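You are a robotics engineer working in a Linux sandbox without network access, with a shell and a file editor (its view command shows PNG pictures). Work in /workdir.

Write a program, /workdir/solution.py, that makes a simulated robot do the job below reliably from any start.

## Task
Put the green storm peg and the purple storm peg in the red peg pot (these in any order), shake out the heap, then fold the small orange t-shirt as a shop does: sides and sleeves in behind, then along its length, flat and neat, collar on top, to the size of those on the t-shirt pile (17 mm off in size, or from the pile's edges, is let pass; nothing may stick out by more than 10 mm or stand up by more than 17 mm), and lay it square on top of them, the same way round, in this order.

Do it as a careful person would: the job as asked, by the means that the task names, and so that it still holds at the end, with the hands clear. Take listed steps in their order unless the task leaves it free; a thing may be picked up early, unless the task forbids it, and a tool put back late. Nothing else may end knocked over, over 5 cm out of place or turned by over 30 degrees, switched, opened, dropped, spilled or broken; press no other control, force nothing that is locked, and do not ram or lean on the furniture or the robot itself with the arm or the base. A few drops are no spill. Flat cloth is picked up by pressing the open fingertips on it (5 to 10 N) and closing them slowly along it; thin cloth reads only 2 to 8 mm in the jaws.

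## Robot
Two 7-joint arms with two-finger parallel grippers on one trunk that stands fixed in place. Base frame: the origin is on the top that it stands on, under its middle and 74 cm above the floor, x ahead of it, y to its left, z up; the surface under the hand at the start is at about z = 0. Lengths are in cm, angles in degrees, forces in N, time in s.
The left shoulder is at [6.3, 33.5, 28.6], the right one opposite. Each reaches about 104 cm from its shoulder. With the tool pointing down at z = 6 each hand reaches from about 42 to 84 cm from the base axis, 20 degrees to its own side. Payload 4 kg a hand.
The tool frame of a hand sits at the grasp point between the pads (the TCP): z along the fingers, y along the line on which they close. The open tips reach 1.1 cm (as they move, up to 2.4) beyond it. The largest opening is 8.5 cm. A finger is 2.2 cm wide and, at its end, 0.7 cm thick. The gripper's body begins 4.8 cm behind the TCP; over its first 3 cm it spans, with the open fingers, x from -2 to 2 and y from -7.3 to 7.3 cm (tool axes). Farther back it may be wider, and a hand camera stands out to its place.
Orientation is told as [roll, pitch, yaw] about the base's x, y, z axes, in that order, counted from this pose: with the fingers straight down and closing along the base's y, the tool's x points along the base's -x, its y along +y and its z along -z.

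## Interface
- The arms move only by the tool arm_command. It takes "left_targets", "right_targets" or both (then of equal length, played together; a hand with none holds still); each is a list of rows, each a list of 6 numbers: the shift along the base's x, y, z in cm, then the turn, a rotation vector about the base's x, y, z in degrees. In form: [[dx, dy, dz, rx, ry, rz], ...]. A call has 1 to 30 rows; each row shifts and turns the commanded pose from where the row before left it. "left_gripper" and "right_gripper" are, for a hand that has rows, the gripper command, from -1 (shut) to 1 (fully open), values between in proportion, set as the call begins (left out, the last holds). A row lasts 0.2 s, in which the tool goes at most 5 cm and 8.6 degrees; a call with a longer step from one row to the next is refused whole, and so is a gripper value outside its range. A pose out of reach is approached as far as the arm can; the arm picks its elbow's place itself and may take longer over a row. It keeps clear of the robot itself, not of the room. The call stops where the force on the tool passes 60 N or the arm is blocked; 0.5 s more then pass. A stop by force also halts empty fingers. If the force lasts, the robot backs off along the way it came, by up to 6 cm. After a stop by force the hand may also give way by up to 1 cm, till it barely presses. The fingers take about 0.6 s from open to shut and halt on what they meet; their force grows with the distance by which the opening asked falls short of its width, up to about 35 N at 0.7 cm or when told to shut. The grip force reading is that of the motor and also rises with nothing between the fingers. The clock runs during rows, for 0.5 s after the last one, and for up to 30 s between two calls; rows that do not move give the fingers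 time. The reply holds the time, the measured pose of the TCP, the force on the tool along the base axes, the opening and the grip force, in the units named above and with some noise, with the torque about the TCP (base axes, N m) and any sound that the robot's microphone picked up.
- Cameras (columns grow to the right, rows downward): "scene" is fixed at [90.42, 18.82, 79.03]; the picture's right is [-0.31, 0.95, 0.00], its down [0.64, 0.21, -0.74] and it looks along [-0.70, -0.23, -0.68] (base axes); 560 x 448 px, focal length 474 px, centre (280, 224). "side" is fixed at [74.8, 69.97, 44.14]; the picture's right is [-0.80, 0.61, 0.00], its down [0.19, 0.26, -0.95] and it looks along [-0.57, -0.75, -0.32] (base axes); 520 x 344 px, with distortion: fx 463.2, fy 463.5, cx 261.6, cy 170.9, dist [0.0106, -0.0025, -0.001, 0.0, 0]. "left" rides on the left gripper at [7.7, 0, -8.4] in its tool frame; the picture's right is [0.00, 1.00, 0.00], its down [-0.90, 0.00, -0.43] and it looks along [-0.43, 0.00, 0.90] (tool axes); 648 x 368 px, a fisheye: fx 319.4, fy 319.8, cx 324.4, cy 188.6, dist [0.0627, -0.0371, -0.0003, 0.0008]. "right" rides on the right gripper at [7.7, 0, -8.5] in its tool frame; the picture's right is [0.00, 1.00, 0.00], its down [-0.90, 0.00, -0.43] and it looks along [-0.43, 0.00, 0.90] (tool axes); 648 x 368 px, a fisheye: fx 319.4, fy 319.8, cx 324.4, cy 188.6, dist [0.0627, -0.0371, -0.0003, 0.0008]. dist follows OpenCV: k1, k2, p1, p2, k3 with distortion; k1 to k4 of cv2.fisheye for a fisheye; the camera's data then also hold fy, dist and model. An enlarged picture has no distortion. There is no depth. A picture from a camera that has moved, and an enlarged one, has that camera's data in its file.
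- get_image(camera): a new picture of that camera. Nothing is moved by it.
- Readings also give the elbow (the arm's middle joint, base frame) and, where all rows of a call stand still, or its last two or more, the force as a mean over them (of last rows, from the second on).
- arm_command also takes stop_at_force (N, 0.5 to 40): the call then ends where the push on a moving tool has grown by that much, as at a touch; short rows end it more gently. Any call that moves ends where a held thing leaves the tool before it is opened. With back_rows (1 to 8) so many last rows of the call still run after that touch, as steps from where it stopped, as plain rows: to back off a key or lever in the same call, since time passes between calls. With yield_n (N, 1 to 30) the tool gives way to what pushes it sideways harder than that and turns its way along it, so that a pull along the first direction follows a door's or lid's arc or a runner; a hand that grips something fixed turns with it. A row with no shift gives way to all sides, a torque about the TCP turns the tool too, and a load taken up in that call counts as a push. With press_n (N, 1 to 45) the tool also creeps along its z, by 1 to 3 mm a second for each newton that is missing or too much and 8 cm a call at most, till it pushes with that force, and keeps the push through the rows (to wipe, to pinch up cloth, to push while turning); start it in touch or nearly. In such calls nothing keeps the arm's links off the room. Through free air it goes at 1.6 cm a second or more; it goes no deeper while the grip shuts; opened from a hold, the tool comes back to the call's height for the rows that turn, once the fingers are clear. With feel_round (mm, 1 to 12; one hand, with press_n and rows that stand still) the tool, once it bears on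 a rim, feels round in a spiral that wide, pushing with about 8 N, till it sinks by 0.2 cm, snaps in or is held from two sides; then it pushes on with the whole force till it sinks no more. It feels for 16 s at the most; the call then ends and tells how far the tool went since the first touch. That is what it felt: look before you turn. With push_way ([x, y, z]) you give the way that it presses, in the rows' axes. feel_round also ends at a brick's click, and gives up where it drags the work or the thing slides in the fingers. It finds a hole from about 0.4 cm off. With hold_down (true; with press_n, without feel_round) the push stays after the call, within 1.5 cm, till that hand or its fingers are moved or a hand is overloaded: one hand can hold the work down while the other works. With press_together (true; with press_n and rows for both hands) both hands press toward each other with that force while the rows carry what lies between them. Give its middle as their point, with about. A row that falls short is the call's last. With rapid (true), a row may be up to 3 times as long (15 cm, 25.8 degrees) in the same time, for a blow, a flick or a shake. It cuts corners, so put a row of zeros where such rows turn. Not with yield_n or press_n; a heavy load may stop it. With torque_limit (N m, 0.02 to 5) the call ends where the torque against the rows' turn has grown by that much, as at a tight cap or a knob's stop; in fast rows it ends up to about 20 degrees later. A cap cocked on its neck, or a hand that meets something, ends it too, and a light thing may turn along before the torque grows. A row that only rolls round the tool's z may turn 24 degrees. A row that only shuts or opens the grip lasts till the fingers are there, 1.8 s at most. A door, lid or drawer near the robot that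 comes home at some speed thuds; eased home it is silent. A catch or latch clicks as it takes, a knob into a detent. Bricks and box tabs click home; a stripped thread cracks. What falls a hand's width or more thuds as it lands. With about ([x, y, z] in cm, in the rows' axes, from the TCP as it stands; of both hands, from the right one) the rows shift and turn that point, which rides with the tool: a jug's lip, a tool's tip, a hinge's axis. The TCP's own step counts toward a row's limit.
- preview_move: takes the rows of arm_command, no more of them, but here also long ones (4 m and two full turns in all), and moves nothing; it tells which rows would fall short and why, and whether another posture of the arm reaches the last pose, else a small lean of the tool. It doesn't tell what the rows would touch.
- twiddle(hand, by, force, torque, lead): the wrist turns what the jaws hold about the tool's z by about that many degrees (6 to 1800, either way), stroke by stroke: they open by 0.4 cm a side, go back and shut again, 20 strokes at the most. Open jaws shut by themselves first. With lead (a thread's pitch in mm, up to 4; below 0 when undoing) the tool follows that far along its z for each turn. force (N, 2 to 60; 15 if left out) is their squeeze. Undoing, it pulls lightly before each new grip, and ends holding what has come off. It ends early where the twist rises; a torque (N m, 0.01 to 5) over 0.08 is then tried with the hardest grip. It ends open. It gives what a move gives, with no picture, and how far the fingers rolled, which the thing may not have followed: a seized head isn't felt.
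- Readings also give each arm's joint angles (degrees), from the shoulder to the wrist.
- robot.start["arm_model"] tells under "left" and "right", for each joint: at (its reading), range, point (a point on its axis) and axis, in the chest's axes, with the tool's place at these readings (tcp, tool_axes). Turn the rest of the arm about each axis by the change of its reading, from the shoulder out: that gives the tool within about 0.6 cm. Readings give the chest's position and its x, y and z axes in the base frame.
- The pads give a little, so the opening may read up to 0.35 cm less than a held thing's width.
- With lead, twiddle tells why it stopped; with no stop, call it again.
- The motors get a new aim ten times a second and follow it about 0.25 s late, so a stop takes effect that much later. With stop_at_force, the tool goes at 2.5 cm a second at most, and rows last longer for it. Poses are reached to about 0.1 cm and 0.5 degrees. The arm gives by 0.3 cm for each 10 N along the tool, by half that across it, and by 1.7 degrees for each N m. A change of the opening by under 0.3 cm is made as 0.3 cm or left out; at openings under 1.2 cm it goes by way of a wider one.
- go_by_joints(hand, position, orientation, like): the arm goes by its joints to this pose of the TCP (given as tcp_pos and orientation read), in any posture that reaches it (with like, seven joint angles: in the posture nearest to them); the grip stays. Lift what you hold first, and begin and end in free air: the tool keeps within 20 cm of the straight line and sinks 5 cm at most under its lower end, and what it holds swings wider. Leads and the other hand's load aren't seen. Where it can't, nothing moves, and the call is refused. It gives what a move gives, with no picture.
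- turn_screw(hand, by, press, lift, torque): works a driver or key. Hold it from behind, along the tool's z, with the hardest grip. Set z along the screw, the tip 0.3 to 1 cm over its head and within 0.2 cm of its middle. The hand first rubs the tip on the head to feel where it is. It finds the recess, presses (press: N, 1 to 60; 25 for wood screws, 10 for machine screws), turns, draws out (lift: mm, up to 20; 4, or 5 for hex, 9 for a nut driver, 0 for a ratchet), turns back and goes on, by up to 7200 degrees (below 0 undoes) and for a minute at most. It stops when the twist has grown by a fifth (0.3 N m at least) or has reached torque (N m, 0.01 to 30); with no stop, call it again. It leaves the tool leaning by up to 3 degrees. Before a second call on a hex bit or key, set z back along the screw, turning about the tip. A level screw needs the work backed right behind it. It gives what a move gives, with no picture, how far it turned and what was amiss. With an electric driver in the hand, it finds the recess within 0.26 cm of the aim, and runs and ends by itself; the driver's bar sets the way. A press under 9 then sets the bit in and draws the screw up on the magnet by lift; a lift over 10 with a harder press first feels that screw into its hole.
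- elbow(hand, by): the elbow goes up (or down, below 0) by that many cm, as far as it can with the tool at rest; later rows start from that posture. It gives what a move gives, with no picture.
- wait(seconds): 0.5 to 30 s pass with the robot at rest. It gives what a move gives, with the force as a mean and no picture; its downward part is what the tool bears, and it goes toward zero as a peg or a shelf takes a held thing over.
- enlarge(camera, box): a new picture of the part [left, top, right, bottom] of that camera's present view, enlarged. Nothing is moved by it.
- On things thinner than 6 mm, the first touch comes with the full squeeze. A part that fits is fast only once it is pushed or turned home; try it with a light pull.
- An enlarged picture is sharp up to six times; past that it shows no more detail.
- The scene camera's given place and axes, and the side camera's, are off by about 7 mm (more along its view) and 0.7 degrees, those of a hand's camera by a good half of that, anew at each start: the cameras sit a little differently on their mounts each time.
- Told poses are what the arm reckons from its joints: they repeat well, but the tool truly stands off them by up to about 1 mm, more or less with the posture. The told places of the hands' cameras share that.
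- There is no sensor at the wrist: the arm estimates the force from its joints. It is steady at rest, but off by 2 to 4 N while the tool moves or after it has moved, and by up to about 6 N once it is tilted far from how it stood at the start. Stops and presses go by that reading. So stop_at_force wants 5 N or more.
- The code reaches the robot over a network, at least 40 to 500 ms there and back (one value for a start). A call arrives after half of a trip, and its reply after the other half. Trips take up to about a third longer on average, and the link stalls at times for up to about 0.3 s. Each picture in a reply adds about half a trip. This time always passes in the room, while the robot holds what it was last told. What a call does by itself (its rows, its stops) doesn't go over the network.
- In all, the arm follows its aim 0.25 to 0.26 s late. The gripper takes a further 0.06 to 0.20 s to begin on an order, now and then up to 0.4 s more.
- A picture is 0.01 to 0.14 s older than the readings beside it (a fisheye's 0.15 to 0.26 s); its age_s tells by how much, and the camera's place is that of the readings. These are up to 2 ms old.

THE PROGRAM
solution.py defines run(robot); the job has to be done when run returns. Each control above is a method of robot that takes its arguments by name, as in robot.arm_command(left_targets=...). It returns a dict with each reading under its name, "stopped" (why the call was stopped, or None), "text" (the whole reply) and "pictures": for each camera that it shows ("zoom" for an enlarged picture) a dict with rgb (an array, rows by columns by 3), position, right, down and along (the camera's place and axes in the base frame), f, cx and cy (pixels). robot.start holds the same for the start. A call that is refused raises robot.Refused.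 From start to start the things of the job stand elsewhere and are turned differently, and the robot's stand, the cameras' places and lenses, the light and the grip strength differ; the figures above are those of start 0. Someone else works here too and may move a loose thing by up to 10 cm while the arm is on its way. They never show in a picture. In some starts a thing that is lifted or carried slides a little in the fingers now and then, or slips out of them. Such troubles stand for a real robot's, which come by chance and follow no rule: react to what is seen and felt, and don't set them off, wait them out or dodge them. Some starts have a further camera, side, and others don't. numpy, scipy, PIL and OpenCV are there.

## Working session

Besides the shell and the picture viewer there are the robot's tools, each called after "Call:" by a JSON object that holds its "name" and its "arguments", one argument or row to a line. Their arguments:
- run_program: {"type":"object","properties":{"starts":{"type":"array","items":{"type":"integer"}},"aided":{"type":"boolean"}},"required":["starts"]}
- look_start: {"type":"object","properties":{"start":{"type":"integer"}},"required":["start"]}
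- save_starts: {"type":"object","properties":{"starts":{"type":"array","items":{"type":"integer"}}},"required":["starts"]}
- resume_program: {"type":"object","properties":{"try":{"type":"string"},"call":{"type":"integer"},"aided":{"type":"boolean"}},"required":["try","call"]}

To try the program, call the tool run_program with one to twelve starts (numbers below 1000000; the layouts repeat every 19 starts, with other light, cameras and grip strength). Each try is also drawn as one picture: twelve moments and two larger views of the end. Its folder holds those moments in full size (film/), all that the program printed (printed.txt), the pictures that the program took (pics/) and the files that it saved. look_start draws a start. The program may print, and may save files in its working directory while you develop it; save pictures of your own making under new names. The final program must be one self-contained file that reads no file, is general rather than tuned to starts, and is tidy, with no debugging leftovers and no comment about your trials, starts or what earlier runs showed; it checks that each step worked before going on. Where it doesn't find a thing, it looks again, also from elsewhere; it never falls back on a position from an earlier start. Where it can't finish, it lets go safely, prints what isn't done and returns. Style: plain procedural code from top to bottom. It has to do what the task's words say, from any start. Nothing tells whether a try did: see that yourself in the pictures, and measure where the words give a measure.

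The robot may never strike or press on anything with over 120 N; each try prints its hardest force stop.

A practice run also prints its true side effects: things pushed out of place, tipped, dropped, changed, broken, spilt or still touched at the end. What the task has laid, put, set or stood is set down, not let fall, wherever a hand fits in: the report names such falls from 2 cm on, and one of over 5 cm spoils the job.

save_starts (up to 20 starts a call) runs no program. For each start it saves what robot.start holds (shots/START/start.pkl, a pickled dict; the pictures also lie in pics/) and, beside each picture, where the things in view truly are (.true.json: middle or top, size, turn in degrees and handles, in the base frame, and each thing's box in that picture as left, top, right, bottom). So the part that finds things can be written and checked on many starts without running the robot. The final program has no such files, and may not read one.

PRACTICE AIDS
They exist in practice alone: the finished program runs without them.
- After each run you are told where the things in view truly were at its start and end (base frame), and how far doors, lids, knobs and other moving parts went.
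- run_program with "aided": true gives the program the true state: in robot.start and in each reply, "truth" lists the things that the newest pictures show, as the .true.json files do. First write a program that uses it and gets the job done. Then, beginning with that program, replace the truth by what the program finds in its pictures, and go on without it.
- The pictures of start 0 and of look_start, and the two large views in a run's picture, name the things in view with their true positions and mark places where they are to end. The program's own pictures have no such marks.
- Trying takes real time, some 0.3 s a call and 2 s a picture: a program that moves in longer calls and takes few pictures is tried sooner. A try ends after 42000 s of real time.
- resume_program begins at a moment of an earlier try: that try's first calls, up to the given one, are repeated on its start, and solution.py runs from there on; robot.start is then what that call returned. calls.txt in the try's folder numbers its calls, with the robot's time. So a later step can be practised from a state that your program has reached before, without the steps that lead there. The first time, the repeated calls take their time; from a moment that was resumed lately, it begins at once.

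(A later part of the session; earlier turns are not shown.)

View /tmp/a.png

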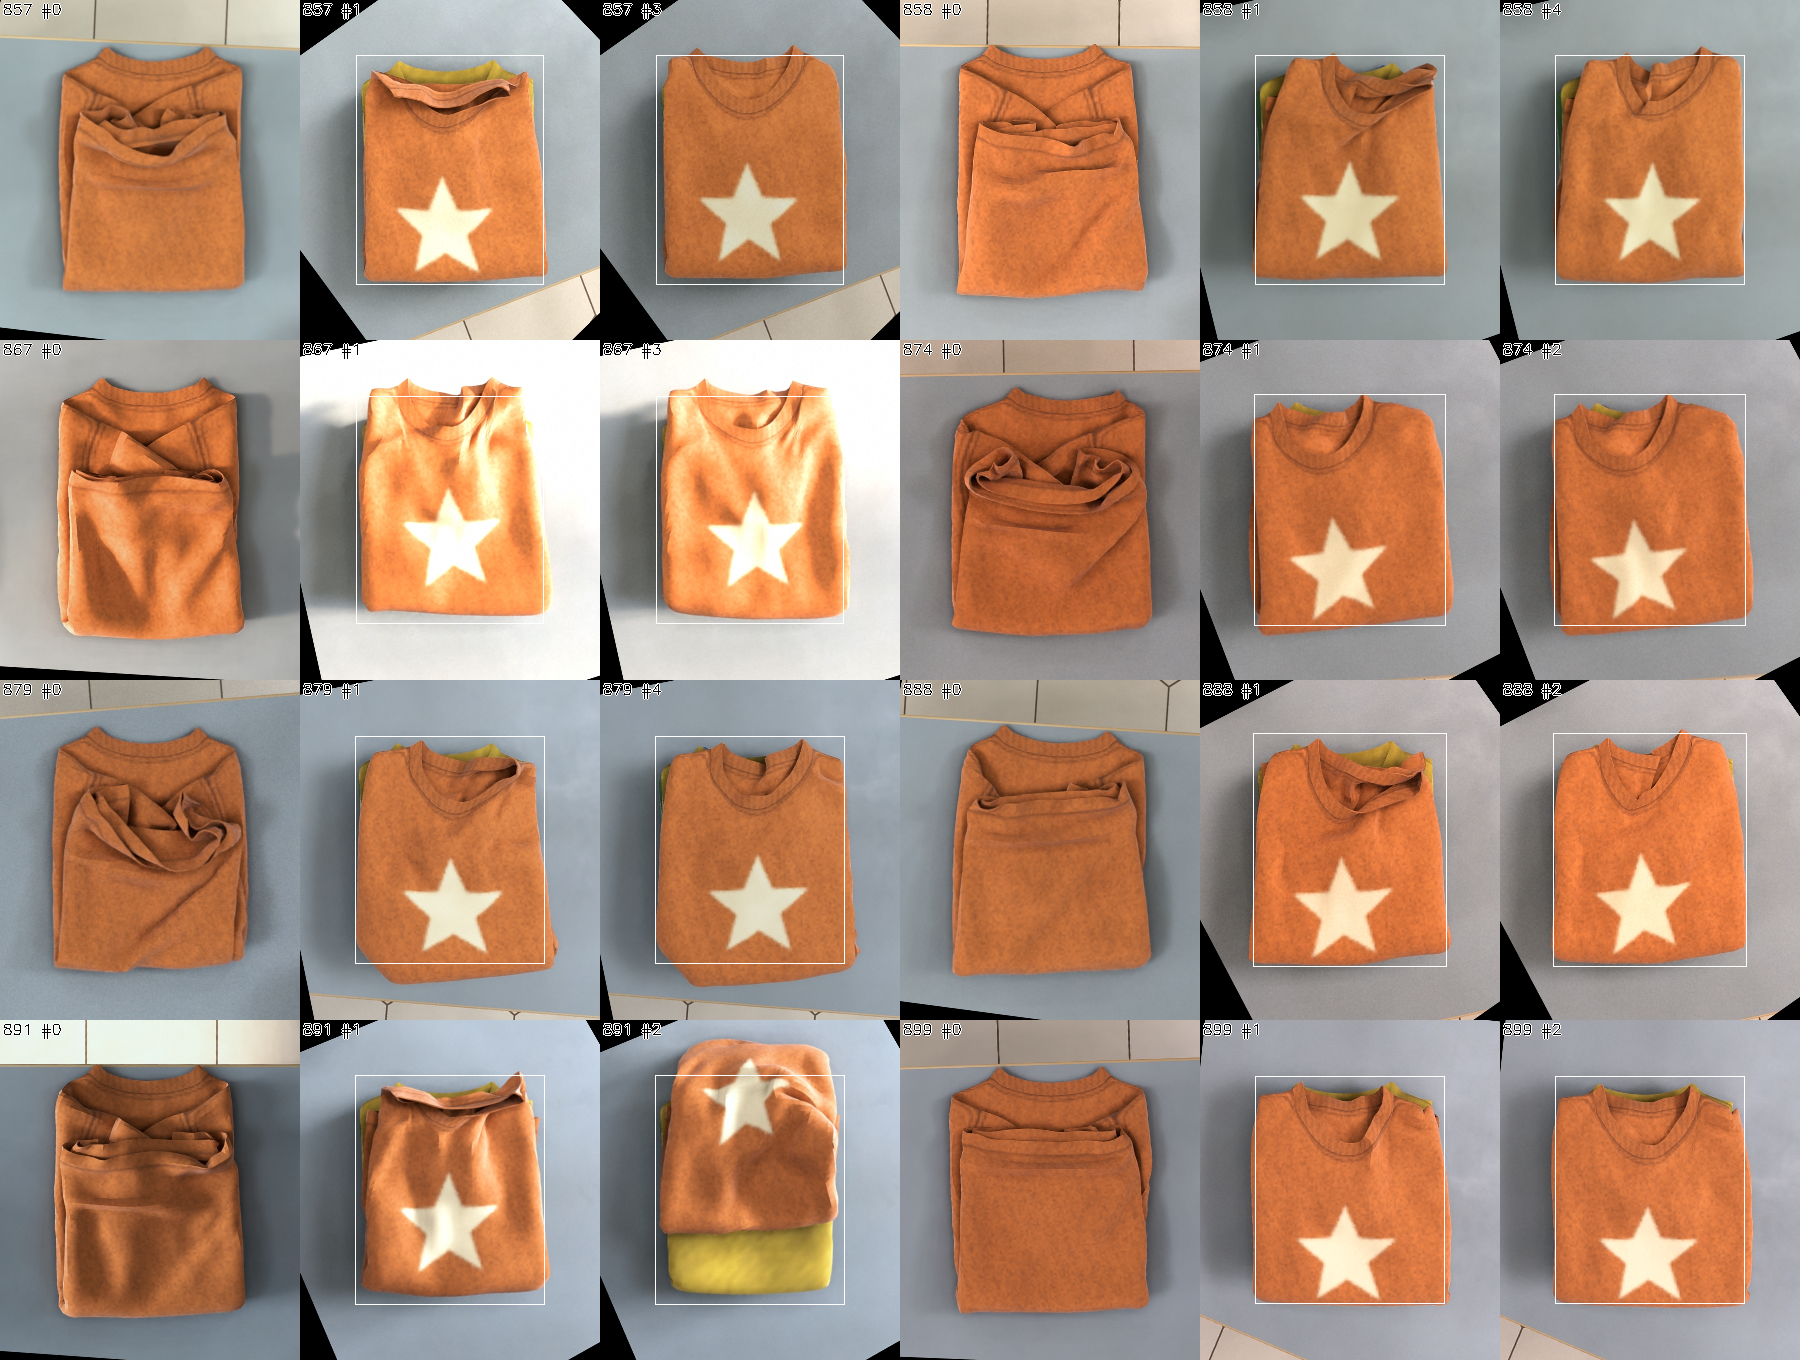

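View /tmp/b.png

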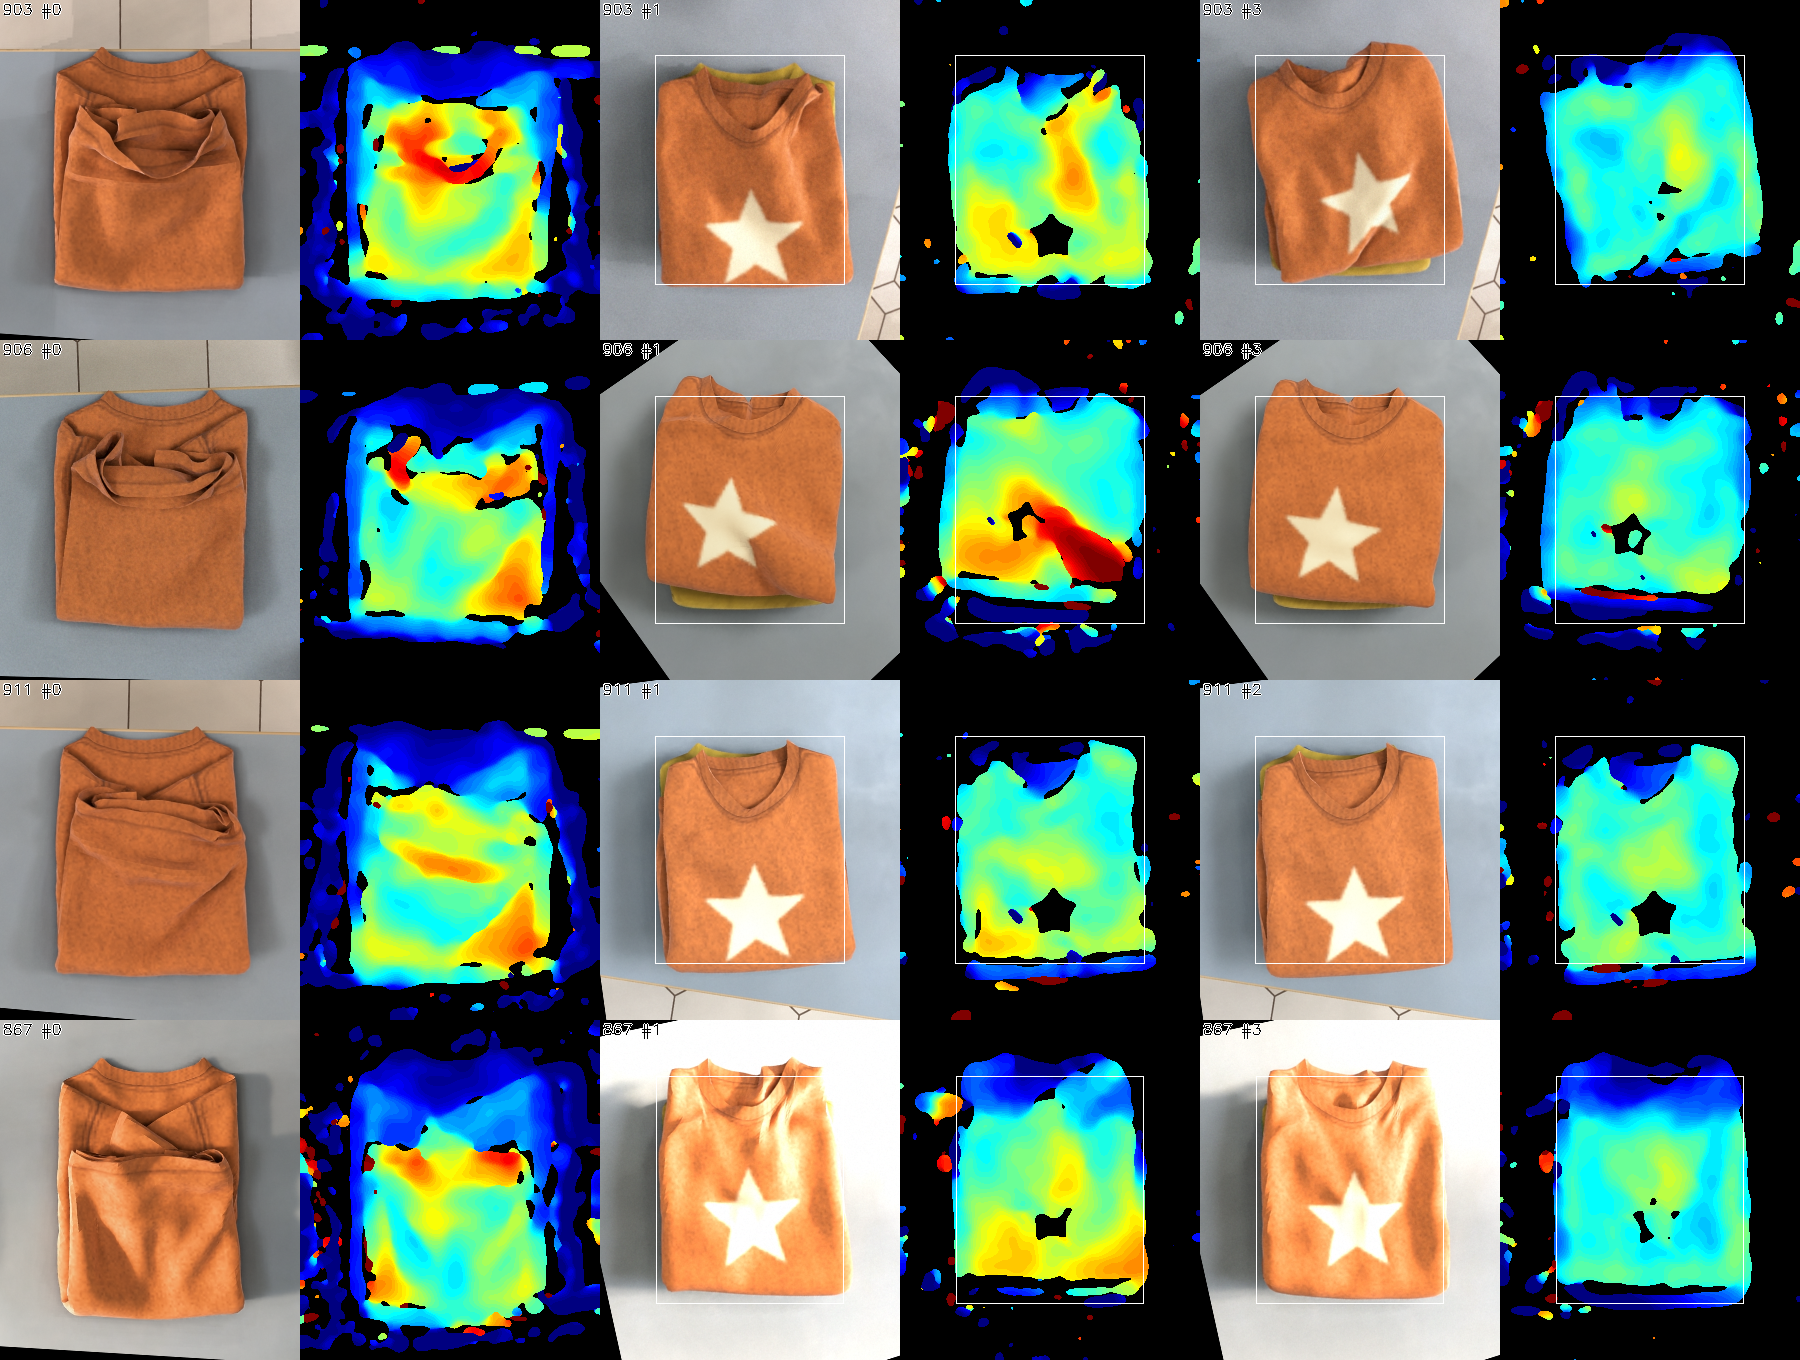

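```bash
cd /workdir/dev; cat mont.py | head -30; grep -n "pull_straight\|lay_out/release/snap\|^fit\|spread/look/look/picture" ../runs/023_start862/log.txt | sed 's/pot.*own/own/; s/q\[[^]]*\]//g; s/real [0-9]*//' | cut -c1-260
```

```text
import sys, cv2, numpy as np, os
def mont(files, out, cols=3, scale=1.0, labels=None):
    ims=[]
    for i,f in enumerate(files):
        im=cv2.imread(f) if isinstance(f,str) else f.copy()
        if scale!=1: im=cv2.resize(im,None,fx=scale,fy=scale,interpolation=cv2.INTER_AREA if scale<1 else cv2.INTER_CUBIC)
        t=labels[i] if labels else (os.path.basename(f)[:-4] if isinstance(f,str) else '')
        cv2.putText(im,t,(4,14),0,.45,(0,0,0),3); cv2.putText(im,t,(4,14),0,.45,(255,255,255),1)
        ims.append(im)
    rows=[]
    for i in range(0,len(ims),cols):
        r=ims[i:i+cols]; h=max(a.shape[0] for a in r)
        rows.append(np.hstack([np.pad(a,((0,h-a.shape[0]),(0,2),(0,0))) for a in r]))
    w=max(r.shape[1] for r in rows)
    cv2.imwrite(out,np.vstack([np.pad(r,((0,2),(0,w-r.shape[1]),(0,0))) for r in rows]))
if __name__=='__main__':
    mont(sys.argv[3:],'/workdir/v/a.png',int(sys.argv[1]),float(sys.argv[2]))
103:100 spread/look/look/picture right own [[36.2, 16.3, 0.7], [19.3, 39.6, 0.5], [45.0, 23.7, 0.4], [15.8, -8.5, 1.1]] neck [33.7, 0.5, 0.2] open 0.6 top 2.6 
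115:109 spread/lay_out/release/snap scene own [[20.1, -9.3, 1.1], [20.3, 18.9, 2.2], [53.7, 25.8, 1.4], [54.4, -14.7, 0.0]] neck [60.8, 3.0, -2.0] open 0.9 top 3.4 
118:112 spread/look/look/picture right own [[20.1, -9.4, 1.1], [20.3, 18.9, 2.2], [54.0, 26.5, 0.2], [54.6, -14.6, -0.8]] neck [54.7, 2.8, -7.7] open 0.8 top 2.9 
121:115 pull_straight/drag/come_down/move t 209.4    L[22.8,15.7,0.8,180.1,-2.3,2.1] w2.05 F[0,0,0]  R[23.5,-7,0.8,180.3,-0.1,0.3] w2.0 F[-2,1,-1] 
122:116 spread/pull_straight/drag/come_down t 210.8    L[22.8,15.7,0.4,180.1,-2.1,2.0] w2.05 F[-1,0,7]  R[23.6,-7,0.4,180.2,0.1,0.3] w2.0 F[-2,0,9] 
123:117 spread/pull_straight/drag/move t 212.6    L[14.7,15.4,0.6,180,-5.6,9.8] w2.05 F[4,-4,8]  R[14.7,-9.7,0.4,180,-0.5,-1.2] w2.0 F[4,5,6] 
124:118 pull_straight/drag/lift/move t 214.0    L[14.6,15.6,11.8,179.9,-5.8,10.1] w2.05 F[1,0,-1]  R[14.5,-10,11.8,180,-0.6,-1.5] w2.0 F[0,1,-2] 
126:120 spread/look/look/picture right own [[11.4, -12.6, 1.2], [10.7, 17.6, 1.3], [45.1, 25.4, 1.0], [47.2, -16.1, 0.1]] neck [53.5, 1.4, 0.2] open 0.9 top 2.9 
128:fit (54.7+2.1j) -0.3 area 1432.7 miss [0.4 0.9 2.8 5.4]
140:130 spread/lay_out/release/snap scene own [[19.8, -9.6, 1.1], [20.6, 19.9, 1.5], [51.1, 22.4, 0.5], [53.8, -16.2, 0.2]] neck [61.7, 2.7, -2.2] open 0.9 top 3.4 
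143:133 spread/look/look/picture right own [[19.8, -9.7, 1.1], [20.6, 19.8, 1.5], [50.8, 22.5, 0.7], [54.7, -16.9, 0.1]] neck [54.9, 2.2, -8.4] open 0.8 top 2.4 
146:136 pull_straight/drag/come_down/move t 250.7    L[23.8,17,0.7,180.2,-2,1.9] w2.0 F[0,-1,0]  R[23,-7.4,0.8,179.8,0.1,-0.2] w1.96 F[0,2,0] 
147:137 spread/pull_straight/drag/come_down t 252.1    L[23.7,17,0.4,180.2,-1.8,1.6] w2.0 F[0,-1,7]  R[23,-7.4,0.4,179.8,-0,-0.2] w1.96 F[0,2,8] 
148:138 spread/pull_straight/drag/move t 253.7    L[14.7,15.5,0.6,180.3,-5.9,9.7] w2.0 F[1,0,7]  R[14.7,-9.8,0.4,179.7,-0.2,-1.3] w2.0 F[2,3,3] 
149:139 pull_straight/drag/lift/move t 255.1    L[14.5,15.7,11.8,180.2,-6.2,9.8] w2.0 F[2,0,0]  R[14.5,-10.1,11.8,179.7,-0.6,-1.8] w1.96 F[0,1,1] 
151:141 spread/look/look/picture right own [[11.7, -12.4, 1.2], [11.0, 17.3, 1.4], [42.0, 22.3, 0.1], [47.9, -17.2, 0.6]] neck [53.8, 1.8, 0.2] open 0.9 top 3.1 
153:fit (55+2.1j) -0.3 area 1409.2 miss [0.5 1.2 3.1 4.9]
165:151 spread/lay_out/release/snap scene own [[19.9, -10.3, 1.1], [19.6, 19.1, 1.4], [52.5, 25.5, 1.7], [51.1, -13.9, 0.1]] neck [60.4, 3.3, -3.0] open 0.9 top 3.3 
168:154 spread/look/look/picture right own [[19.9, -10.4, 1.2], [19.6, 19.1, 1.4], [53.0, 26.4, 0.7], [51.2, -13.9, 0.1]] neck [54.9, 3.3, -8.1] open 0.8 top 2.2 
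171:157 pull_straight/drag/come_down/move t 291.4    L[23.1,16.2,0.8,180.1,-2,2.4] w2.05 F[-2,0,1]  R[23.2,-8,0.7,179.9,-0,-0.1] w2.05 F[-1,2,0] 
172:158 spread/pull_straight/drag/come_down t 292.7    L[23.1,16.2,0.4,180.1,-1.9,2.3] w2.05 F[-2,0,8]  R[23.2,-8,0.3,179.9,-0.1,0.0] w2.05 F[-3,3,8] 
173:159 spread/pull_straight/drag/move t 294.1  stopped in row 4 (right hand): the arm was blocked (forearm on the robot's body); the commanded pose is now the measured one  L[18.9,15.7,0.5,180.3,-4.5,6.1] w2.05 F[0,-1,1]  R[19.9,-9.3,0.4,178.1,0.5,0.1] w2.05 
174:160 pull_straight/drag/lift/move t 295.5    L[18.8,15.7,12,180.4,-4.4,6.1] w2.05 F[0,1,-2]  R[19.8,-9.3,12,178.2,0.5,0.1] w2.05 F[-1,1,-2] 
176:162 spread/look/look/picture right own [[16.5, -11.9, 1.2], [13.9, 17.3, 1.4], [46.6, 27.9, 0.6], [48.0, -14.2, 0.1]] neck [55.5, 4.6, -2.6] open 0.9 top 2.6 
178:fit (58.5+5.3j) 3.6 area 1379.0 miss [0.4 1.  2.7 4.3]
227:209 spread/look/look/picture right own [[18.1, -15.4, 0.2], [38.1, 6.0, 0.1], [19.5, 32.8, 0.1], [44.1, 1.8, 0.9]] neck [32.2, 24.7, 0.2] open 0.6 top 2.4 
240:219 spread/lay_out/release/snap scene own [[19.3, -13.8, 1.0], [27.4, 16.3, 0.8], [57.6, 16.1, 0.7], [53.0, -20.7, 2.3]] neck [59.2, 3.0, -3.3] open 0.8 top 3.4 
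243:222 spread/look/look/picture right own [[19.4, -13.8, 1.0], [27.4, 16.3, 0.8], [53.7, 16.4, -6.8], [53.6, -21.6, 0.7]] neck [54.7, 1.9, -7.3] open 0.7 top 2.2 
246:225 pull_straight/drag/come_down/move t 441.3    L[30.2,12.8,0.9,179.6,0.2,0.2] w2.0 F[0,1,1]  R[22.5,-10.9,0.7,180.2,-0.2,-0.0] w2.0 F[0,2,0] 
247:226 spread/pull_straight/drag/come_down t 442.6    L[30.2,12.8,0.4,179.6,0.2,0.2] w2.0 F[0,0,4]  R[22.5,-10.8,0.3,180.2,-0.2,-0.0] w2.0 F[-1,1,9] 
248:227 spread/pull_straight/drag/come_down t 444.1    L[30.2,12.8,0.3,179.6,0.2,0.1] w2.0 F[0,1,9]  R[22.5,-10.8,0.3,180.2,-0.2,-0.0] w2.0 F[-1,0,8] 
249:228 spread/pull_straight/drag/move t 445.8  stopped in row 6 (right hand): the arm was blocked (forearm on the robot's body); the commanded pose is now the measured one  L[21.6,14.1,0.4,179.7,-1.3,1.6] w2.0 F[0,1,2]  R[18.9,-10.7,0.4,178.5,0,0.1] w2.0 F[0,
250:229 pull_straight/drag/lift/move t 446.7  stopped in row 2 (right hand): the arm was blocked (arm near the robot's body); the commanded pose is now the measured one  L[21.7,14.1,0.9,179.8,-1.1,1.5] w2.0 F[0,0,1]  R[18.9,-10.7,0.8,178.6,0.1,-0.0] w2.0 F[0,0
251:230 pull_straight/drag/lift/move t 447.3  stopped in row 1 (right hand): the arm was blocked (arm near the robot's body); the commanded pose is now the measured one  L[21.7,14.2,0.9,179.8,-1.1,1.5] w2.0 F[0,0,1]  R[18.9,-10.7,0.8,178.6,0.1,-0.0] w2.0 F[0,0
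252:231 pull_straight/drag/lift/move t 448.9    L[21.6,14.1,12,179.8,-1.1,1.4] w2.0 F[0,-1,-1]  R[18.8,-10.8,11.9,178.6,0.1,0.1] w1.96 F[1,-1,-1] 
254:233 spread/look/look/picture right own [[15.8, -14.1, 0.5], [17.6, 17.3, 1.0], [53.3, 14.9, 0.4], [49.0, -20.9, 1.2]] neck [55.6, 3.7, -2.6] open 0.9 top 2.0 
256:fit (59.3+1.2j) -0.0 area 1271.9 miss [0.8 2.4 4.9 5.6]
305:280 spread/look/look/picture right own [[20.3, -11.9, 2.5], [37.1, 9.6, 1.1], [19.5, 37.4, 2.7], [44.7, 1.9, 0.8]] neck [36.0, 25.9, 0.2] open 0.6 top 3.1 
317:289 spread/lay_out/release/snap scene own [[20.2, -7.6, 1.2], [21.0, 23.1, 0.5], [52.3, 27.2, 0.1], [53.5, -13.3, 2.1]] neck [60.5, 10.1, -3.0] open 0.9 top 3.2 
320:292 spread/look/look/picture right own [[20.2, -7.6, 1.2], [21.0, 23.1, 0.5], [52.6, 27.4, 0.1], [53.9, -14.1, 0.1]] neck [54.7, 10.2, -8.0] open 0.8 top 2.8 
323:295 pull_straight/drag/come_down/move t 585.4    L[24.2,19.7,0.8,179.9,-5.1,3.8] w1.96 F[-1,1,1]  R[23.2,-4.7,0.7,180.2,-0.2,-0.0] w2.0 F[1,1,-1] 
324:296 spread/pull_straight/drag/come_down t 586.9    L[24.2,19.7,0.5,179.8,-4.9,3.5] w1.96 F[-1,1,9]  R[23.2,-4.6,0.3,180.1,-0.2,0.1] w2.0 F[-1,0,10] 
325:297 spread/pull_straight/drag/move t 588.1  stopped in row 4 (right hand): the arm was blocked (forearm on the robot's body); the commanded pose is now the measured one  L[21.1,20.3,0.7,180.1,-8.6,6.9] w1.96 F[1,-1,1]  R[21.5,-4.7,0.4,178.2,0.3,0.3] w2.0 F
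326:298 pull_straight/drag/lift/move t 588.7  stopped in row 1 (right hand): the arm was blocked (forearm on the robot's body); the commanded pose is now the measured one  L[21,20.3,0.7,180.1,-8.7,6.9] w1.96 F[1,-1,1]  R[21.5,-4.7,0.4,178.2,0.3,0.3] w2.0 F[0,2
327:299 pull_straight/drag/lift/move t 589.5  stopped in row 2 (right hand): the arm was blocked (forearm on the robot's body); the commanded pose is now the measured one  L[21,20.4,0.8,180.1,-8.7,7.0] w1.96 F[-1,0,1]  R[21.6,-4.8,0.5,178.2,0.3,0.2] w2.0 F[-1,
328:300 pull_straight/drag/lift/move t 590.4  stopped in row 2 (right hand): the arm was blocked (arm near the robot's body); the commanded pose is now the measured one  L[21,20.4,1.2,180.1,-8.7,6.9] w1.96 F[0,-1,1]  R[21.5,-4.8,1,178.3,0.3,0.3] w2.0 F[-1,2,-1
330:302 spread/look/look/picture right own [[18.5, -8.1, 1.0], [17.2, 23.6, 0.3], [49.1, 29.2, 0.1], [52.2, -13.5, 0.6]] neck [55.5, 11.8, -5.1] open 0.9 top 2.7 
332:fit (60.9+10.5j) 2.7 area 1285.8 miss [0.4 2.3 5.6 6.9]
```

```bash
cd /workdir/runs; grep -c "blocked" 02[123]_start*/log.txt | grep -v ":0"; grep -h "blocked" 02[123]_start*/log.txt | sed 's/; the commanded.*one//; s/real [0-9]*//' | cut -c1-330; grep -h "pull_straight/drag/move" 023_start862/log.txt | cut -c1-330 | head -2;  grep -h "swing_to" 023_start8[56]*/log.txt | cut -c1-200; grep -l "robot.elbow" */solution.py; grep -h "look/look/glance" 023_start862/log.txt | cut -c1-250
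```

```text
021_start688/log.txt:1
021_start731/log.txt:4
021_start734/log.txt:1
021_start741/log.txt:1
021_start751/log.txt:1
021_start754/log.txt:1
022_start760/log.txt:5
022_start786/log.txt:1
022_start808/log.txt:1
022_start822/log.txt:1
022_start823/log.txt:2
023_start858/log.txt:1
023_start862/log.txt:8
023_start888/log.txt:1
023_start891/log.txt:2
023_start903/log.txt:1
023_start906/log.txt:1
023_start911/log.txt:2
379 spread/pull_straight/drag/move t 702.4  stopped in row 5 (right hand): the arm was blocked (forearm on the robot's body)  L[25.7,14.9,0.5,179.8,0.3,0.1] w1.92 F[1,-2,2] q[61,32,25,140,-53,16,12] R[21,-5.9,0.4,178.1,0.7,0.2] w1.95 F[0,0,2] q[-77,-52,-113,131,-70,50,12]
348 spread/pull_straight/drag/move t 728.1  stopped in row 5 (right hand): the arm was blocked (forearm on the robot's body)  L[19.9,17.5,0.6,180.4,-6.2,6.3] w1.95 F[-1,0,0] q[40,32,-10,141,17,17,-66] R[20.7,-7.6,0.5,178.4,0.4,0.2] w1.95 F[1,-2,1] q[-77,-53,-110,134,-72,52,17]
349 pull_straight/drag/lift/move t 729.0  stopped in row 2 (right hand): the arm was blocked (forearm on the robot's body)  L[19.9,17.5,0.6,180.4,-6.3,6.3] w1.95 F[0,0,1] q[39,32,-10,141,17,17,-66] R[20.7,-7.7,0.5,178.4,0.5,0.2] w1.95 F[-1,0,1] q[-77,-53,-110,134,-72,52,17]
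350 pull_straight/drag/lift/move t 729.9  stopped in row 1 (right hand): the arm was blocked (forearm on the robot's body)  L[19.9,17.5,0.6,180.3,-6.3,6.4] w1.95 F[0,0,1] q[39,32,-10,141,17,18,-66] R[20.7,-7.6,0.5,178.4,0.4,0.2] w1.95 F[1,0,2] q[-77,-53,-110,134,-72,52,17]
351 pull_straight/drag/lift/move t 730.8  stopped in row 1 (right hand): the arm was blocked (forearm on the robot's body)  L[19.9,17.5,0.6,180.3,-6.3,6.4] w1.95 F[-1,1,0] q[39,32,-10,141,17,18,-66] R[20.7,-7.6,0.5,178.4,0.4,0.2] w1.95 F[-1,-1,0] q[-77,-53,-110,134,-72,52,17]
329 spread/pull_straight/drag/move t 729.3  stopped in row 6 (right hand): the arm was blocked (forearm on the robot's body)  L[17.7,12.6,0.4,180.3,-1.4,2.6] w2.04 F[-1,1,2] q[74,31,19,143,-43,14,-16] R[18.1,-12.9,0.5,178.1,-1.8,-2.9] w2.0 F[2,-1,0] q[-77,-54,-106,141,-71,53,23]
477 shelve_shirt/fold_hem/pinch/come_down t 1050.2  stopped in row 4 (left hand): the arm was blocked (forearm on the robot's body)  L[15.8,5.9,0.1,248.2,3.8,-3.9] w5.41 F[1,1,-2] q[-71,-44,-122,140,-81,35,-53] R[15.4,-6,-0.1,108.5,4.2,1.2] w5.45 F[2,2,1] q[79,32,5,139,8,6,-154]
455 spread/pull_straight/drag/move t 999.5  stopped in row 5 (right hand): the arm was blocked (forearm on the robot's body)  L[17.6,13.1,0.5,179.8,-1.9,4.4] w2.05 F[-1,-1,2] q[58,31,-2,141,8,13,-68] R[17.7,-12,0.5,178.2,-1.5,-2.1] w1.98 F[1,-3,-1] q[-77,-51,-109,141,-72,50,21]
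310 spread/pull_straight/drag/move t 598.6  stopped in row 6 (right hand): the arm was blocked (forearm on the robot's body)  L[16.8,17.9,0.8,179.9,-7.7,10.2] w1.95 F[1,-1,1] q[32,36,-30,141,39,26,-96] R[20.6,-5.6,0.4,178.6,0.4,0.3] w1.98 F[0,1,2] q[-77,-51,-114,131,-70,49,11]
152 pinch/come_down/glance/swing_to t 320.6  stopped (left hand): the arm was blocked (forearm on something outside)  L[13.5,8.1,13.9,251.4,2.2,1.1] w4.16 F[1,2,1] q[-43,-43,-79,129,-44,67,-84]
155 shelve_shirt/fold_hem/pinch/come_down t 326.7  stopped in row 4 (left hand): the arm was blocked (forearm on the robot's body)  L[13,5.3,0.4,247.5,3.6,-3.6] w4.16 F[0,1,1] q[-64,-45,-120,140,-79,36,-60] R[14.1,-6.2,0.2,108.5,4.9,1.5] w4.19 F[1,-1,1] q[83,32,6,140,13,6,-162]
157 shelve_shirt/fold_hem/pinch/come_down t 329.7  stopped in row 3 (left hand): the arm was blocked (forearm on the robot's body)  L[12.3,4.4,0.3,246.6,2.9,-5.2] w4.19 F[1,1,1] q[-64,-45,-121,140,-82,37,-57] R[14.1,-6.2,0.2,108.5,4.8,1.5] w4.19 F[0,0,2] q[83,32,6,140,13,6,-162]
346 shelve_shirt/fold_hem/pinch/come_down t 733.4  stopped in row 4 (left hand): the arm was blocked (forearm on the robot's body)  L[15.4,5.6,0.4,248.8,3.7,-3.6] w4.24 F[1,1,0] q[-70,-44,-122,139,-79,35,-57] R[15.6,-5.6,0.2,109.2,4.7,1.8] w4.24 F[0,-1,4] q[85,32,14,139,-28,7,-117]
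347 shelve_shirt/fold_hem/pinch/come_down t 735.4  stopped in row 4 (left hand): the arm was blocked (forearm on the robot's body)  L[15,4.6,0.3,248.4,3.2,-5.2] w4.24 F[0,2,1] q[-70,-44,-122,139,-82,36,-54] R[15.6,-5.6,0.2,109.2,4.7,1.8] w4.24 F[0,-1,2] q[85,32,14,139,-28,7,-117]
307 spread/pull_straight/drag/move t 632.1  stopped in row 5 (right hand): the arm was blocked (forearm on the robot's body)  L[21.5,14.2,0.4,179.9,-0.8,1.5] w2.0 F[0,-1,1] q[48,31,-4,142,15,9,-66] R[18.6,-11,0.4,178.6,-0.2,-0.4] w2.04 F[-1,-1,2] q[-77,-52,-109,140,-74,50,23]
270 spread/pull_straight/drag/move t 612.5  stopped in row 5 (right hand): the arm was blocked (forearm on the robot's body)  L[15.9,12.3,0.4,180.2,-1.9,4.5] w1.98 F[-1,0,2] q[61,31,-5,141,12,13,-77] R[16.4,-12.8,0.5,178.2,-2.6,-4.5] w2.05 F[2,0,0] q[-76,-49,-112,140,-67,48,15]
155 shelve_shirt/fold_hem/pinch/grip t 266.9  stopped in row 1 (left hand): the arm was blocked (forearm on the robot's body)  L[14,6.4,0.5,248.5,4.3,-2.8] w0.27 F[0,2,6] q[-66,-44,-121,141,-78,34,-60] R[15.3,-4.9,0.4,108.8,5.1,2.3] w0.61 F[2,0,4] q[85,32,12,139,-13,7,-134]
140 spread/pull_straight/drag/move t 271.5  stopped in row 5 (right hand): the arm was blocked (forearm on the robot's body)  L[16.6,13.3,0.5,180.3,-2.5,5.1] w2.0 F[0,0,2] q[56,31,-8,141,17,14,-80] R[17.6,-12.1,0.5,178,-0.9,-2.3] w2.0 F[-1,0,-1] q[-76,-50,-110,141,-72,48,20]
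345 spread/pull_straight/drag/move t 716.7  stopped in row 10 (right hand): the arm was blocked (forearm on the robot's body)  L[18.3,11.4,0.4,180,-0.7,0.9] w1.93 F[-1,0,2] q[79,32,25,143,-55,16,-2] R[18.1,-11,0.4,177.7,-0.7,-0.7] w1.93 F[0,0,-1] q[-77,-51,-110,140,-73,50,21]
207 lay_on_pile/release/release/move t 408.9  stopped in row 12 (right hand): the arm was blocked (arm near the robot's body) ["right hand out of reach, approached as far as the arm can: row 12 (row 12: the arm would meet the robot's body; short by 0.8 cm and 0.0 degrees)"] L[15.5,55.1,8.6,272.5,-8.3,-0.5] w5.03 F[1,0,2] q[-27,1
159 spread/pull_straight/drag/move t 294.1  stopped in row 4 (right hand): the arm was blocked (forearm on the robot's body)  L[18.9,15.7,0.5,180.3,-4.5,6.1] w2.05 F[0,-1,1] q[48,31,-7,141,14,16,-68] R[19.9,-9.3,0.4,178.1,0.5,0.1] w2.05 F[1,2,0] q[-77,-52,-109,137,-74,51,20]
228 spread/pull_straight/drag/move t 445.8  stopped in row 6 (right hand): the arm was blocked (forearm on the robot's body)  L[21.6,14.1,0.4,179.7,-1.3,1.6] w2.0 F[0,1,2] q[55,31,6,142,-17,10,-33] R[18.9,-10.7,0.4,178.5,0,0.1] w2.0 F[0,3,-1] q[-77,-52,-108,140,-75,51,24]
229 pull_straight/drag/lift/move t 446.7  stopped in row 2 (right hand): the arm was blocked (arm near the robot's body)  L[21.7,14.1,0.9,179.8,-1.1,1.5] w2.0 F[0,0,1] q[55,30,7,142,-17,11,-32] R[18.9,-10.7,0.8,178.6,0.1,-0.0] w2.0 F[0,0,-1] q[-77,-51,-108,140,-74,50,23]
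230 pull_straight/drag/lift/move t 447.3  stopped in row 1 (right hand): the arm was blocked (arm near the robot's body)  L[21.7,14.2,0.9,179.8,-1.1,1.5] w2.0 F[0,0,1] q[55,30,7,142,-17,11,-32] R[18.9,-10.7,0.8,178.6,0.1,-0.0] w2.0 F[0,0,-1] q[-77,-51,-108,140,-74,50,23]
297 spread/pull_straight/drag/move t 588.1  stopped in row 4 (right hand): the arm was blocked (forearm on the robot's body)  L[21.1,20.3,0.7,180.1,-8.6,6.9] w1.96 F[1,-1,1] q[55,32,20,142,-29,21,-8] R[21.5,-4.7,0.4,178.2,0.3,0.3] w2.0 F[1,2,0] q[-78,-53,-112,129,-70,52,10]
298 pull_straight/drag/lift/move t 588.7  stopped in row 1 (right hand): the arm was blocked (forearm on the robot's body)  L[21,20.3,0.7,180.1,-8.7,6.9] w1.96 F[1,-1,1] q[55,32,20,142,-29,22,-8] R[21.5,-4.7,0.4,178.2,0.3,0.3] w2.0 F[0,2,0] q[-78,-53,-112,129,-70,52,10]
299 pull_straight/drag/lift/move t 589.5  stopped in row 2 (right hand): the arm was blocked (forearm on the robot's body)  L[21,20.4,0.8,180.1,-8.7,7.0] w1.96 F[-1,0,1] q[55,32,21,142,-29,22,-8] R[21.6,-4.8,0.5,178.2,0.3,0.2] w2.0 F[-1,1,0] q[-78,-53,-112,129,-70,52,10]
300 pull_straight/drag/lift/move t 590.4  stopped in row 2 (right hand): the arm was blocked (arm near the robot's body)  L[21,20.4,1.2,180.1,-8.7,6.9] w1.96 F[0,-1,1] q[56,31,22,142,-28,23,-8] R[21.5,-4.8,1,178.3,0.3,0.3] w2.0 F[-1,2,-1] q[-78,-52,-112,129,-68,52,9]
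311 lay_on_pile/release/release/move t 639.9  stopped in row 11 (right hand): the arm was blocked (arm near the robot's body) ["right hand out of reach, approached as far as the arm can: row 11 (row 11: the arm would meet the robot's body; short by 1.8 cm and 0.0 degrees)"] L[21.6,50.9,7.9,257.8,-6.5,1.5] w5.0 F[-2,0,-1] q[3,23,
183 lay_on_pile/release/release/move t 343.4  stopped in row 16 (left hand): the arm was blocked (arm near the other arm)  L[14.2,56,12.9,263.3,-11.4,1.4] w5.07 F[0,0,1] q[-33,10,27,132,9,44,-30] R[12.5,42,13.4,263,-9.4,16.7] w4.97 F[0,-2,2] q[73,60,-23,42,9,64,-2]
184 release/release/lift/move t 344.9  stopped in row 3 (left hand): the arm was blocked (arm near the other arm)  L[14.2,56,15.4,263.2,-11.4,1.5] w5.07 F[0,0,0] q[-36,6,22,130,11,50,-32] R[12.6,41.9,15.6,263,-9.5,16.5] w4.97 F[0,-1,1] q[73,59,-23,40,9,68,-2]
195 lay_on_pile/release/release/move t 437.9  stopped in row 13 (right hand): the arm was blocked (arm near the robot's body)  L[14,48.6,9.1,285.5,-7.1,-5.9] w7.0 F[-1,0,1] q[-4,19,68,143,-20,39,-17] R[17.8,34.9,9.3,285.6,-8.8,13.4] w7.0 F[0,0,0] q[64,56,-24,59,10,56,24]
172 shelve_shirt/fold_hem/pinch/come_down t 341.9  stopped in row 3 (left hand): the arm was blocked (forearm on the robot's body)  L[11.8,7.5,0.3,244.9,3.1,-0.5] w4.2 F[0,-1,0] q[-60,-47,-116,141,-75,40,-61] R[12.4,-4.2,0.2,105.9,4.9,1.6] w4.23 F[1,1,2] q[95,32,17,138,-28,10,-128]
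116 spread/pull_straight/drag/move t 215.1  stopped in row 7 (right hand): the arm was blocked (forearm on the robot's body)  L[20.1,17.1,0.5,180.3,-4.5,6.1] w1.96 F[0,0,0] q[43,31,-8,141,18,16,-68] R[21.4,-8.1,0.4,178,0.3,0.3] w1.99 F[0,0,1] q[-78,-56,-106,134,-74,56,20]
117 pull_straight/drag/lift/move t 215.8  stopped in row 1 (right hand): the arm was blocked (forearm on the robot's body)  L[20.1,17.1,0.5,180.3,-4.6,6.2] w1.96 F[0,0,0] q[43,31,-8,141,18,16,-68] R[21.4,-8.1,0.4,178,0.3,0.2] w1.99 F[0,1,1] q[-78,-56,-106,134,-73,56,20]
117 spread/pull_straight/drag/move t 212.6 real 2133   L[14.7,15.4,0.6,180,-5.6,9.8] w2.05 F[4,-4,8] q[51,33,-16,140,22,20,-86] R[14.7,-9.7,0.4,180,-0.5,-1.2] w2.0 F[4,5,6] q[56,32,-18,141,47,13,-118]
138 spread/pull_straight/drag/move t 253.7 real 2547   L[14.7,15.5,0.6,180.3,-5.9,9.7] w2.0 F[1,0,7] q[54,32,-10,141,14,19,-78] R[14.7,-9.8,0.4,179.7,-0.2,-1.3] w2.0 F[2,3,3] q[72,30,3,142,-8,9,-62]
1 survey/swing_to t 6.1 real 9   L[40,35,38,150,-0.2,0.1] w8.51 F[2,0,1] q[-28,5,-28,84,2,91,31]
2 survey/swing_to t 13.2 real 26   R[40,-25,38,210.1,-0.1,-0.2] w8.51 F[-1,1,-1] q[8,5,-6,84,1,92,16]
166 lay_on_pile/take_stock/glance/swing_to t 331.1 real 3122   L[32,22,47.9,179.9,14,-0.0] w8.51 F[-2,1,0] q[9,-12,-15,82,3,97,-23]
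216 inspect/close_ups/glance/swing_to t 444.5 real 4657   L[31.9,42.4,41.2,290.1,3.6,17.2] w8.51 F[1,0,0] q[-65,-16,-45,94,4,88,-89]
226 inspect/close_ups/glance/swing_to t 472.2 real 4810   L[31.9,42.4,41.2,290.1,3.8,17.1] w8.48 F[1,0,-2] q[-65,-16,-44,94,4,88,-89]
237 inspect/close_ups/glance/swing_to t 499.2 real 4980   L[42.2,47,41.2,290,-13.6,9.0] w8.48 F[1,2,1] q[22,25,60,64,-6,109,-76]
1 survey/swing_to t 6.1 real 11   L[40,35,38,150,-0,-0.2] w8.51 F[1,-2,0] q[-25,5,-24,84,2,91,32]
2 survey/swing_to t 13.1 real 31   R[40,-25,38,210,0,0.0] w8.51 F[0,0,-2] q[10,5,-3,84,0,91,17]
145 look/look/glance/swing_to t 279.7 real 2674   R[27.1,5.9,48,180,14,-0.2] w8.51 F[0,0,-2] q[69,16,-3,53,15,106,-68]
185 lay_on_pile/take_stock/glance/swing_to t 367.8 real 3683   L[32,22,48,180.3,13.9,0.2] w8.51 F[1,0,0] q[9,-12,-15,82,3,97,-24]
298 inspect/close_ups/glance/swing_to t 578.2 real 6118   L[33.3,48.4,41.3,290.1,-11.3,5.8] w8.51 F[-1,0,1] q[34,10,66,79,2,104,-77]
1 survey/swing_to t 6.2 real 18   L[40.1,35,38,149.8,0,-0.1] w8.51 F[-1,0,0] q[-30,5,-29,84,2,91,31]
2 survey/swing_to t 13.1 real 35   R[40,-25,38,210,0,0.0] w8.51 F[0,1,-2] q[13,5,0,84,0,91,17]
172 spread/take_hold/glance/swing_to t 312.9 real 3005   R[46,-34.1,36,180.1,0.3,0.0] w8.49 F[1,1,0] q[-2,12,-1,80,0,89,2]
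244 pinch/come_down/glance/swing_to t 469.2 real 4870   R[42.8,-15.5,13.7,129.6,0.1,0.1] w4.05 F[0,1,-1] q[52,26,37,108,-19,52,-56]
1 survey/swing_to t 6.4 real 17   L[40,35,38,149.8,0.1,0.2] w8.52 F[-2,0,0] q[-28,5,-27,85,2,91,31]
2 survey/swing_to t 13.2 real 29   R[40.1,-25,38,209.8,0,-0.1] w8.52 F[0,0,1] q[17,5,5,84,0,91,17]
113 look/look/glance/swing_to t 228.8 real 2302   R[23.9,0,48,179.8,14,0.1] w8.52 F[0,1,0] q[67,6,-8,65,15,104,-70]
182 look/look/glance/swing_to t 381.5 real 4032   R[23.9,0,48,180,13.9,-0.1] w8.52 F[0,2,0] q[67,7,-8,65,15,104,-70]
252 look/look/glance/swing_to t 537.0 real 5764   R[23.9,0.1,47.9,179.8,13.7,0.1] w8.52 F[-1,1,-1] q[66,7,-9,65,15,104,-70]
293 lay_on_pile/take_stock/glance/swing_to t 633.1 real 6623   L[32,21.9,48,180,13.8,0.2] w8.52 F[1,0,0] q[8,-12,-15,82,3,97,-23]
59 look/look/glance/move t 85.0 real 245   L[46,46.1,41.9,179.6,-0,-0.2] w8.51 F[1,0,0] q[-12,15,9,64,-3,101,21] R[27.1,7.9,48,179.7,14.1,-0.1] w8.49 F[0,2,-1] q[75,19,5,49,12,107,-67]
99 look/look/glance/move t 181.7 real 1634   L[46,46,42,179.9,-0.1,0.2] w8.51 F[1,0,-1] q[-24,16,-9,63,3,101,16] R[27.1,7.9,48,179.7,13.8,0.1] w8.51 F[0,0,-1] q[46,26,-57,47,39,114,-83]
111 look/look/glance/move t 204.7 real 2029   L[45.9,40.8,41.9,180.2,0.1,-0.2] w8.51 F[-1,0,1] q[-27,15,-22,66,5,100,6] R[27,2.8,48,179.8,13.8,0.1] w8.51 F[-1,1,-1] q[36,18,-54,58,30,109,-78]
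119 look/look/glance/move t 216.9 real 2164   L[46,40.7,41.9,179.9,-0.4,0.2] w8.51 F[1,-2,1] q[-6,14,8,66,-2,101,13] R[27.1,2.8,48,180.1,14,-0.2] w8.49 F[-2,0,-2] q[37,18,-53,57,30,109,-78]
132 look/look/glance/move t 244.6 real 2483   L[46,40.8,42,180.1,0.1,0.2] w8.51 F[0,-1,-2] q[-12,14,-1,66,0,100,11] R[27,2.7,48,179.7,13.8,0.0] w8.51 F[-3,0,1] q[69,12,0,59,13,104,-66]
140 look/look/glance/move t 257.9 real 2565   L[45.9,40.8,42,179.8,0.2,0.1] w8.51 F[0,-1,0] q[1,13,18,67,-4,100,15] R[27.1,2.9,48,180.3,13.8,0.1] w8.51 F[0,3,0] q[78,12,11,59,11,104,-63]
153 look/look/glance/move t 286.1 real 2887   L[46,40.8,42,179.8,0.2,-0.1] w8.51 F[1,-1,0] q[-5,13,9,66,-2,100,14] R[27.1,2.7,48.1,179.9,14.1,0.1] w8.51 F[1,2,0] q[-70,-36,-72,58,-37,113,-24]
161 look/look/glance/move t 298.2 real 2972   L[46.1,40.8,42,179.9,-0.2,-0.2] w8.49 F[0,-1,1] q[-1,14,15,66,-4,101,15] R[27.1,2.8,48,180,13.9,-0.1] w8.49 F[1,2,-2] q[-69,-32,-80,57,-30,110,-29]
168 look/look/glance/move t 303.1 real 2985   L[46,45.9,42,180.1,-0.1,-0.1] w8.49 F[-1,-2,0] q[-4,16,22,64,-6,102,23] R[27.1,7.9,48,179.9,14.1,0.2] w8.49 F[0,-1,0] q[-77,-36,-86,47,-36,114,-35]
208 look/look/glance/move t 409.6 real 4376   L[46,45.9,42,179.8,-0.1,0.2] w8.51 F[1,0,0] q[8,17,39,64,-10,102,28] R[27.1,7.9,47.9,180.2,13.8,0.1] w8.51 F[0,1,-1] q[70,19,-3,48,15,108,-68]
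221 look/look/glance/move t 435.9 real 4699   L[45.9,40.7,41.9,180.1,-0,0.4] w8.49 F[1,-1,1] q[13,14,34,67,-8,101,19] R[27.1,2.6,47.9,179.9,13.8,-0.0] w8.51 F[0,2,-1] q[-71,-38,-68,58,-40,115,-22]
232 look/look/glance/move t 451.3 real 4831   L[46,40.8,41.9,179.9,-0.1,0.0] w8.51 F[2,-2,0] q[23,16,51,67,-13,102,24] R[27.1,2.6,48,180.1,14,-0.3] w8.49 F[-1,1,-1] q[-69,-32,-80,58,-30,110,-29]
239 look/look/glance/move t 457.2 real 4847   L[46,49.1,42,180.1,-0.3,0.1] w8.51 F[1,-1,0] q[12,22,57,62,-18,105,38] R[27.1,11.2,47.9,179.9,14.2,0.1] w8.49 F[0,0,0] q[-82,-38,-90,39,-40,117,-39]
279 look/look/glance/move t 556.9 real 6114   L[46,49.1,41.9,180.1,-0.4,0.1] w8.51 F[-2,-2,1] q[10,21,53,62,-17,104,37] R[27.1,11.1,48,179.9,14.1,-0.1] w8.51 F[-1,1,0] q[93,27,46,41,-8,110,-55]
291 look/look/glance/move t 580.8 real 6373   L[45.9,47.1,42,179.9,0.1,0.1] w8.51 F[-1,1,0] q[17,21,59,64,-18,104,36] R[27.1,9.2,47.9,179.9,13.8,-0.0] w8.51 F[1,2,0] q[-80,-39,-82,44,-42,117,-34]
301 look/look/glance/move t 593.3 real 6460   L[46,47.1,42,180.2,-0,0.2] w8.49 F[-2,2,-1] q[14,20,54,64,-16,103,34] R[27.1,9,48,179.9,14,-0.2] w8.51 F[0,0,1] q[-79,-35,-92,44,-34,114,-38]
```

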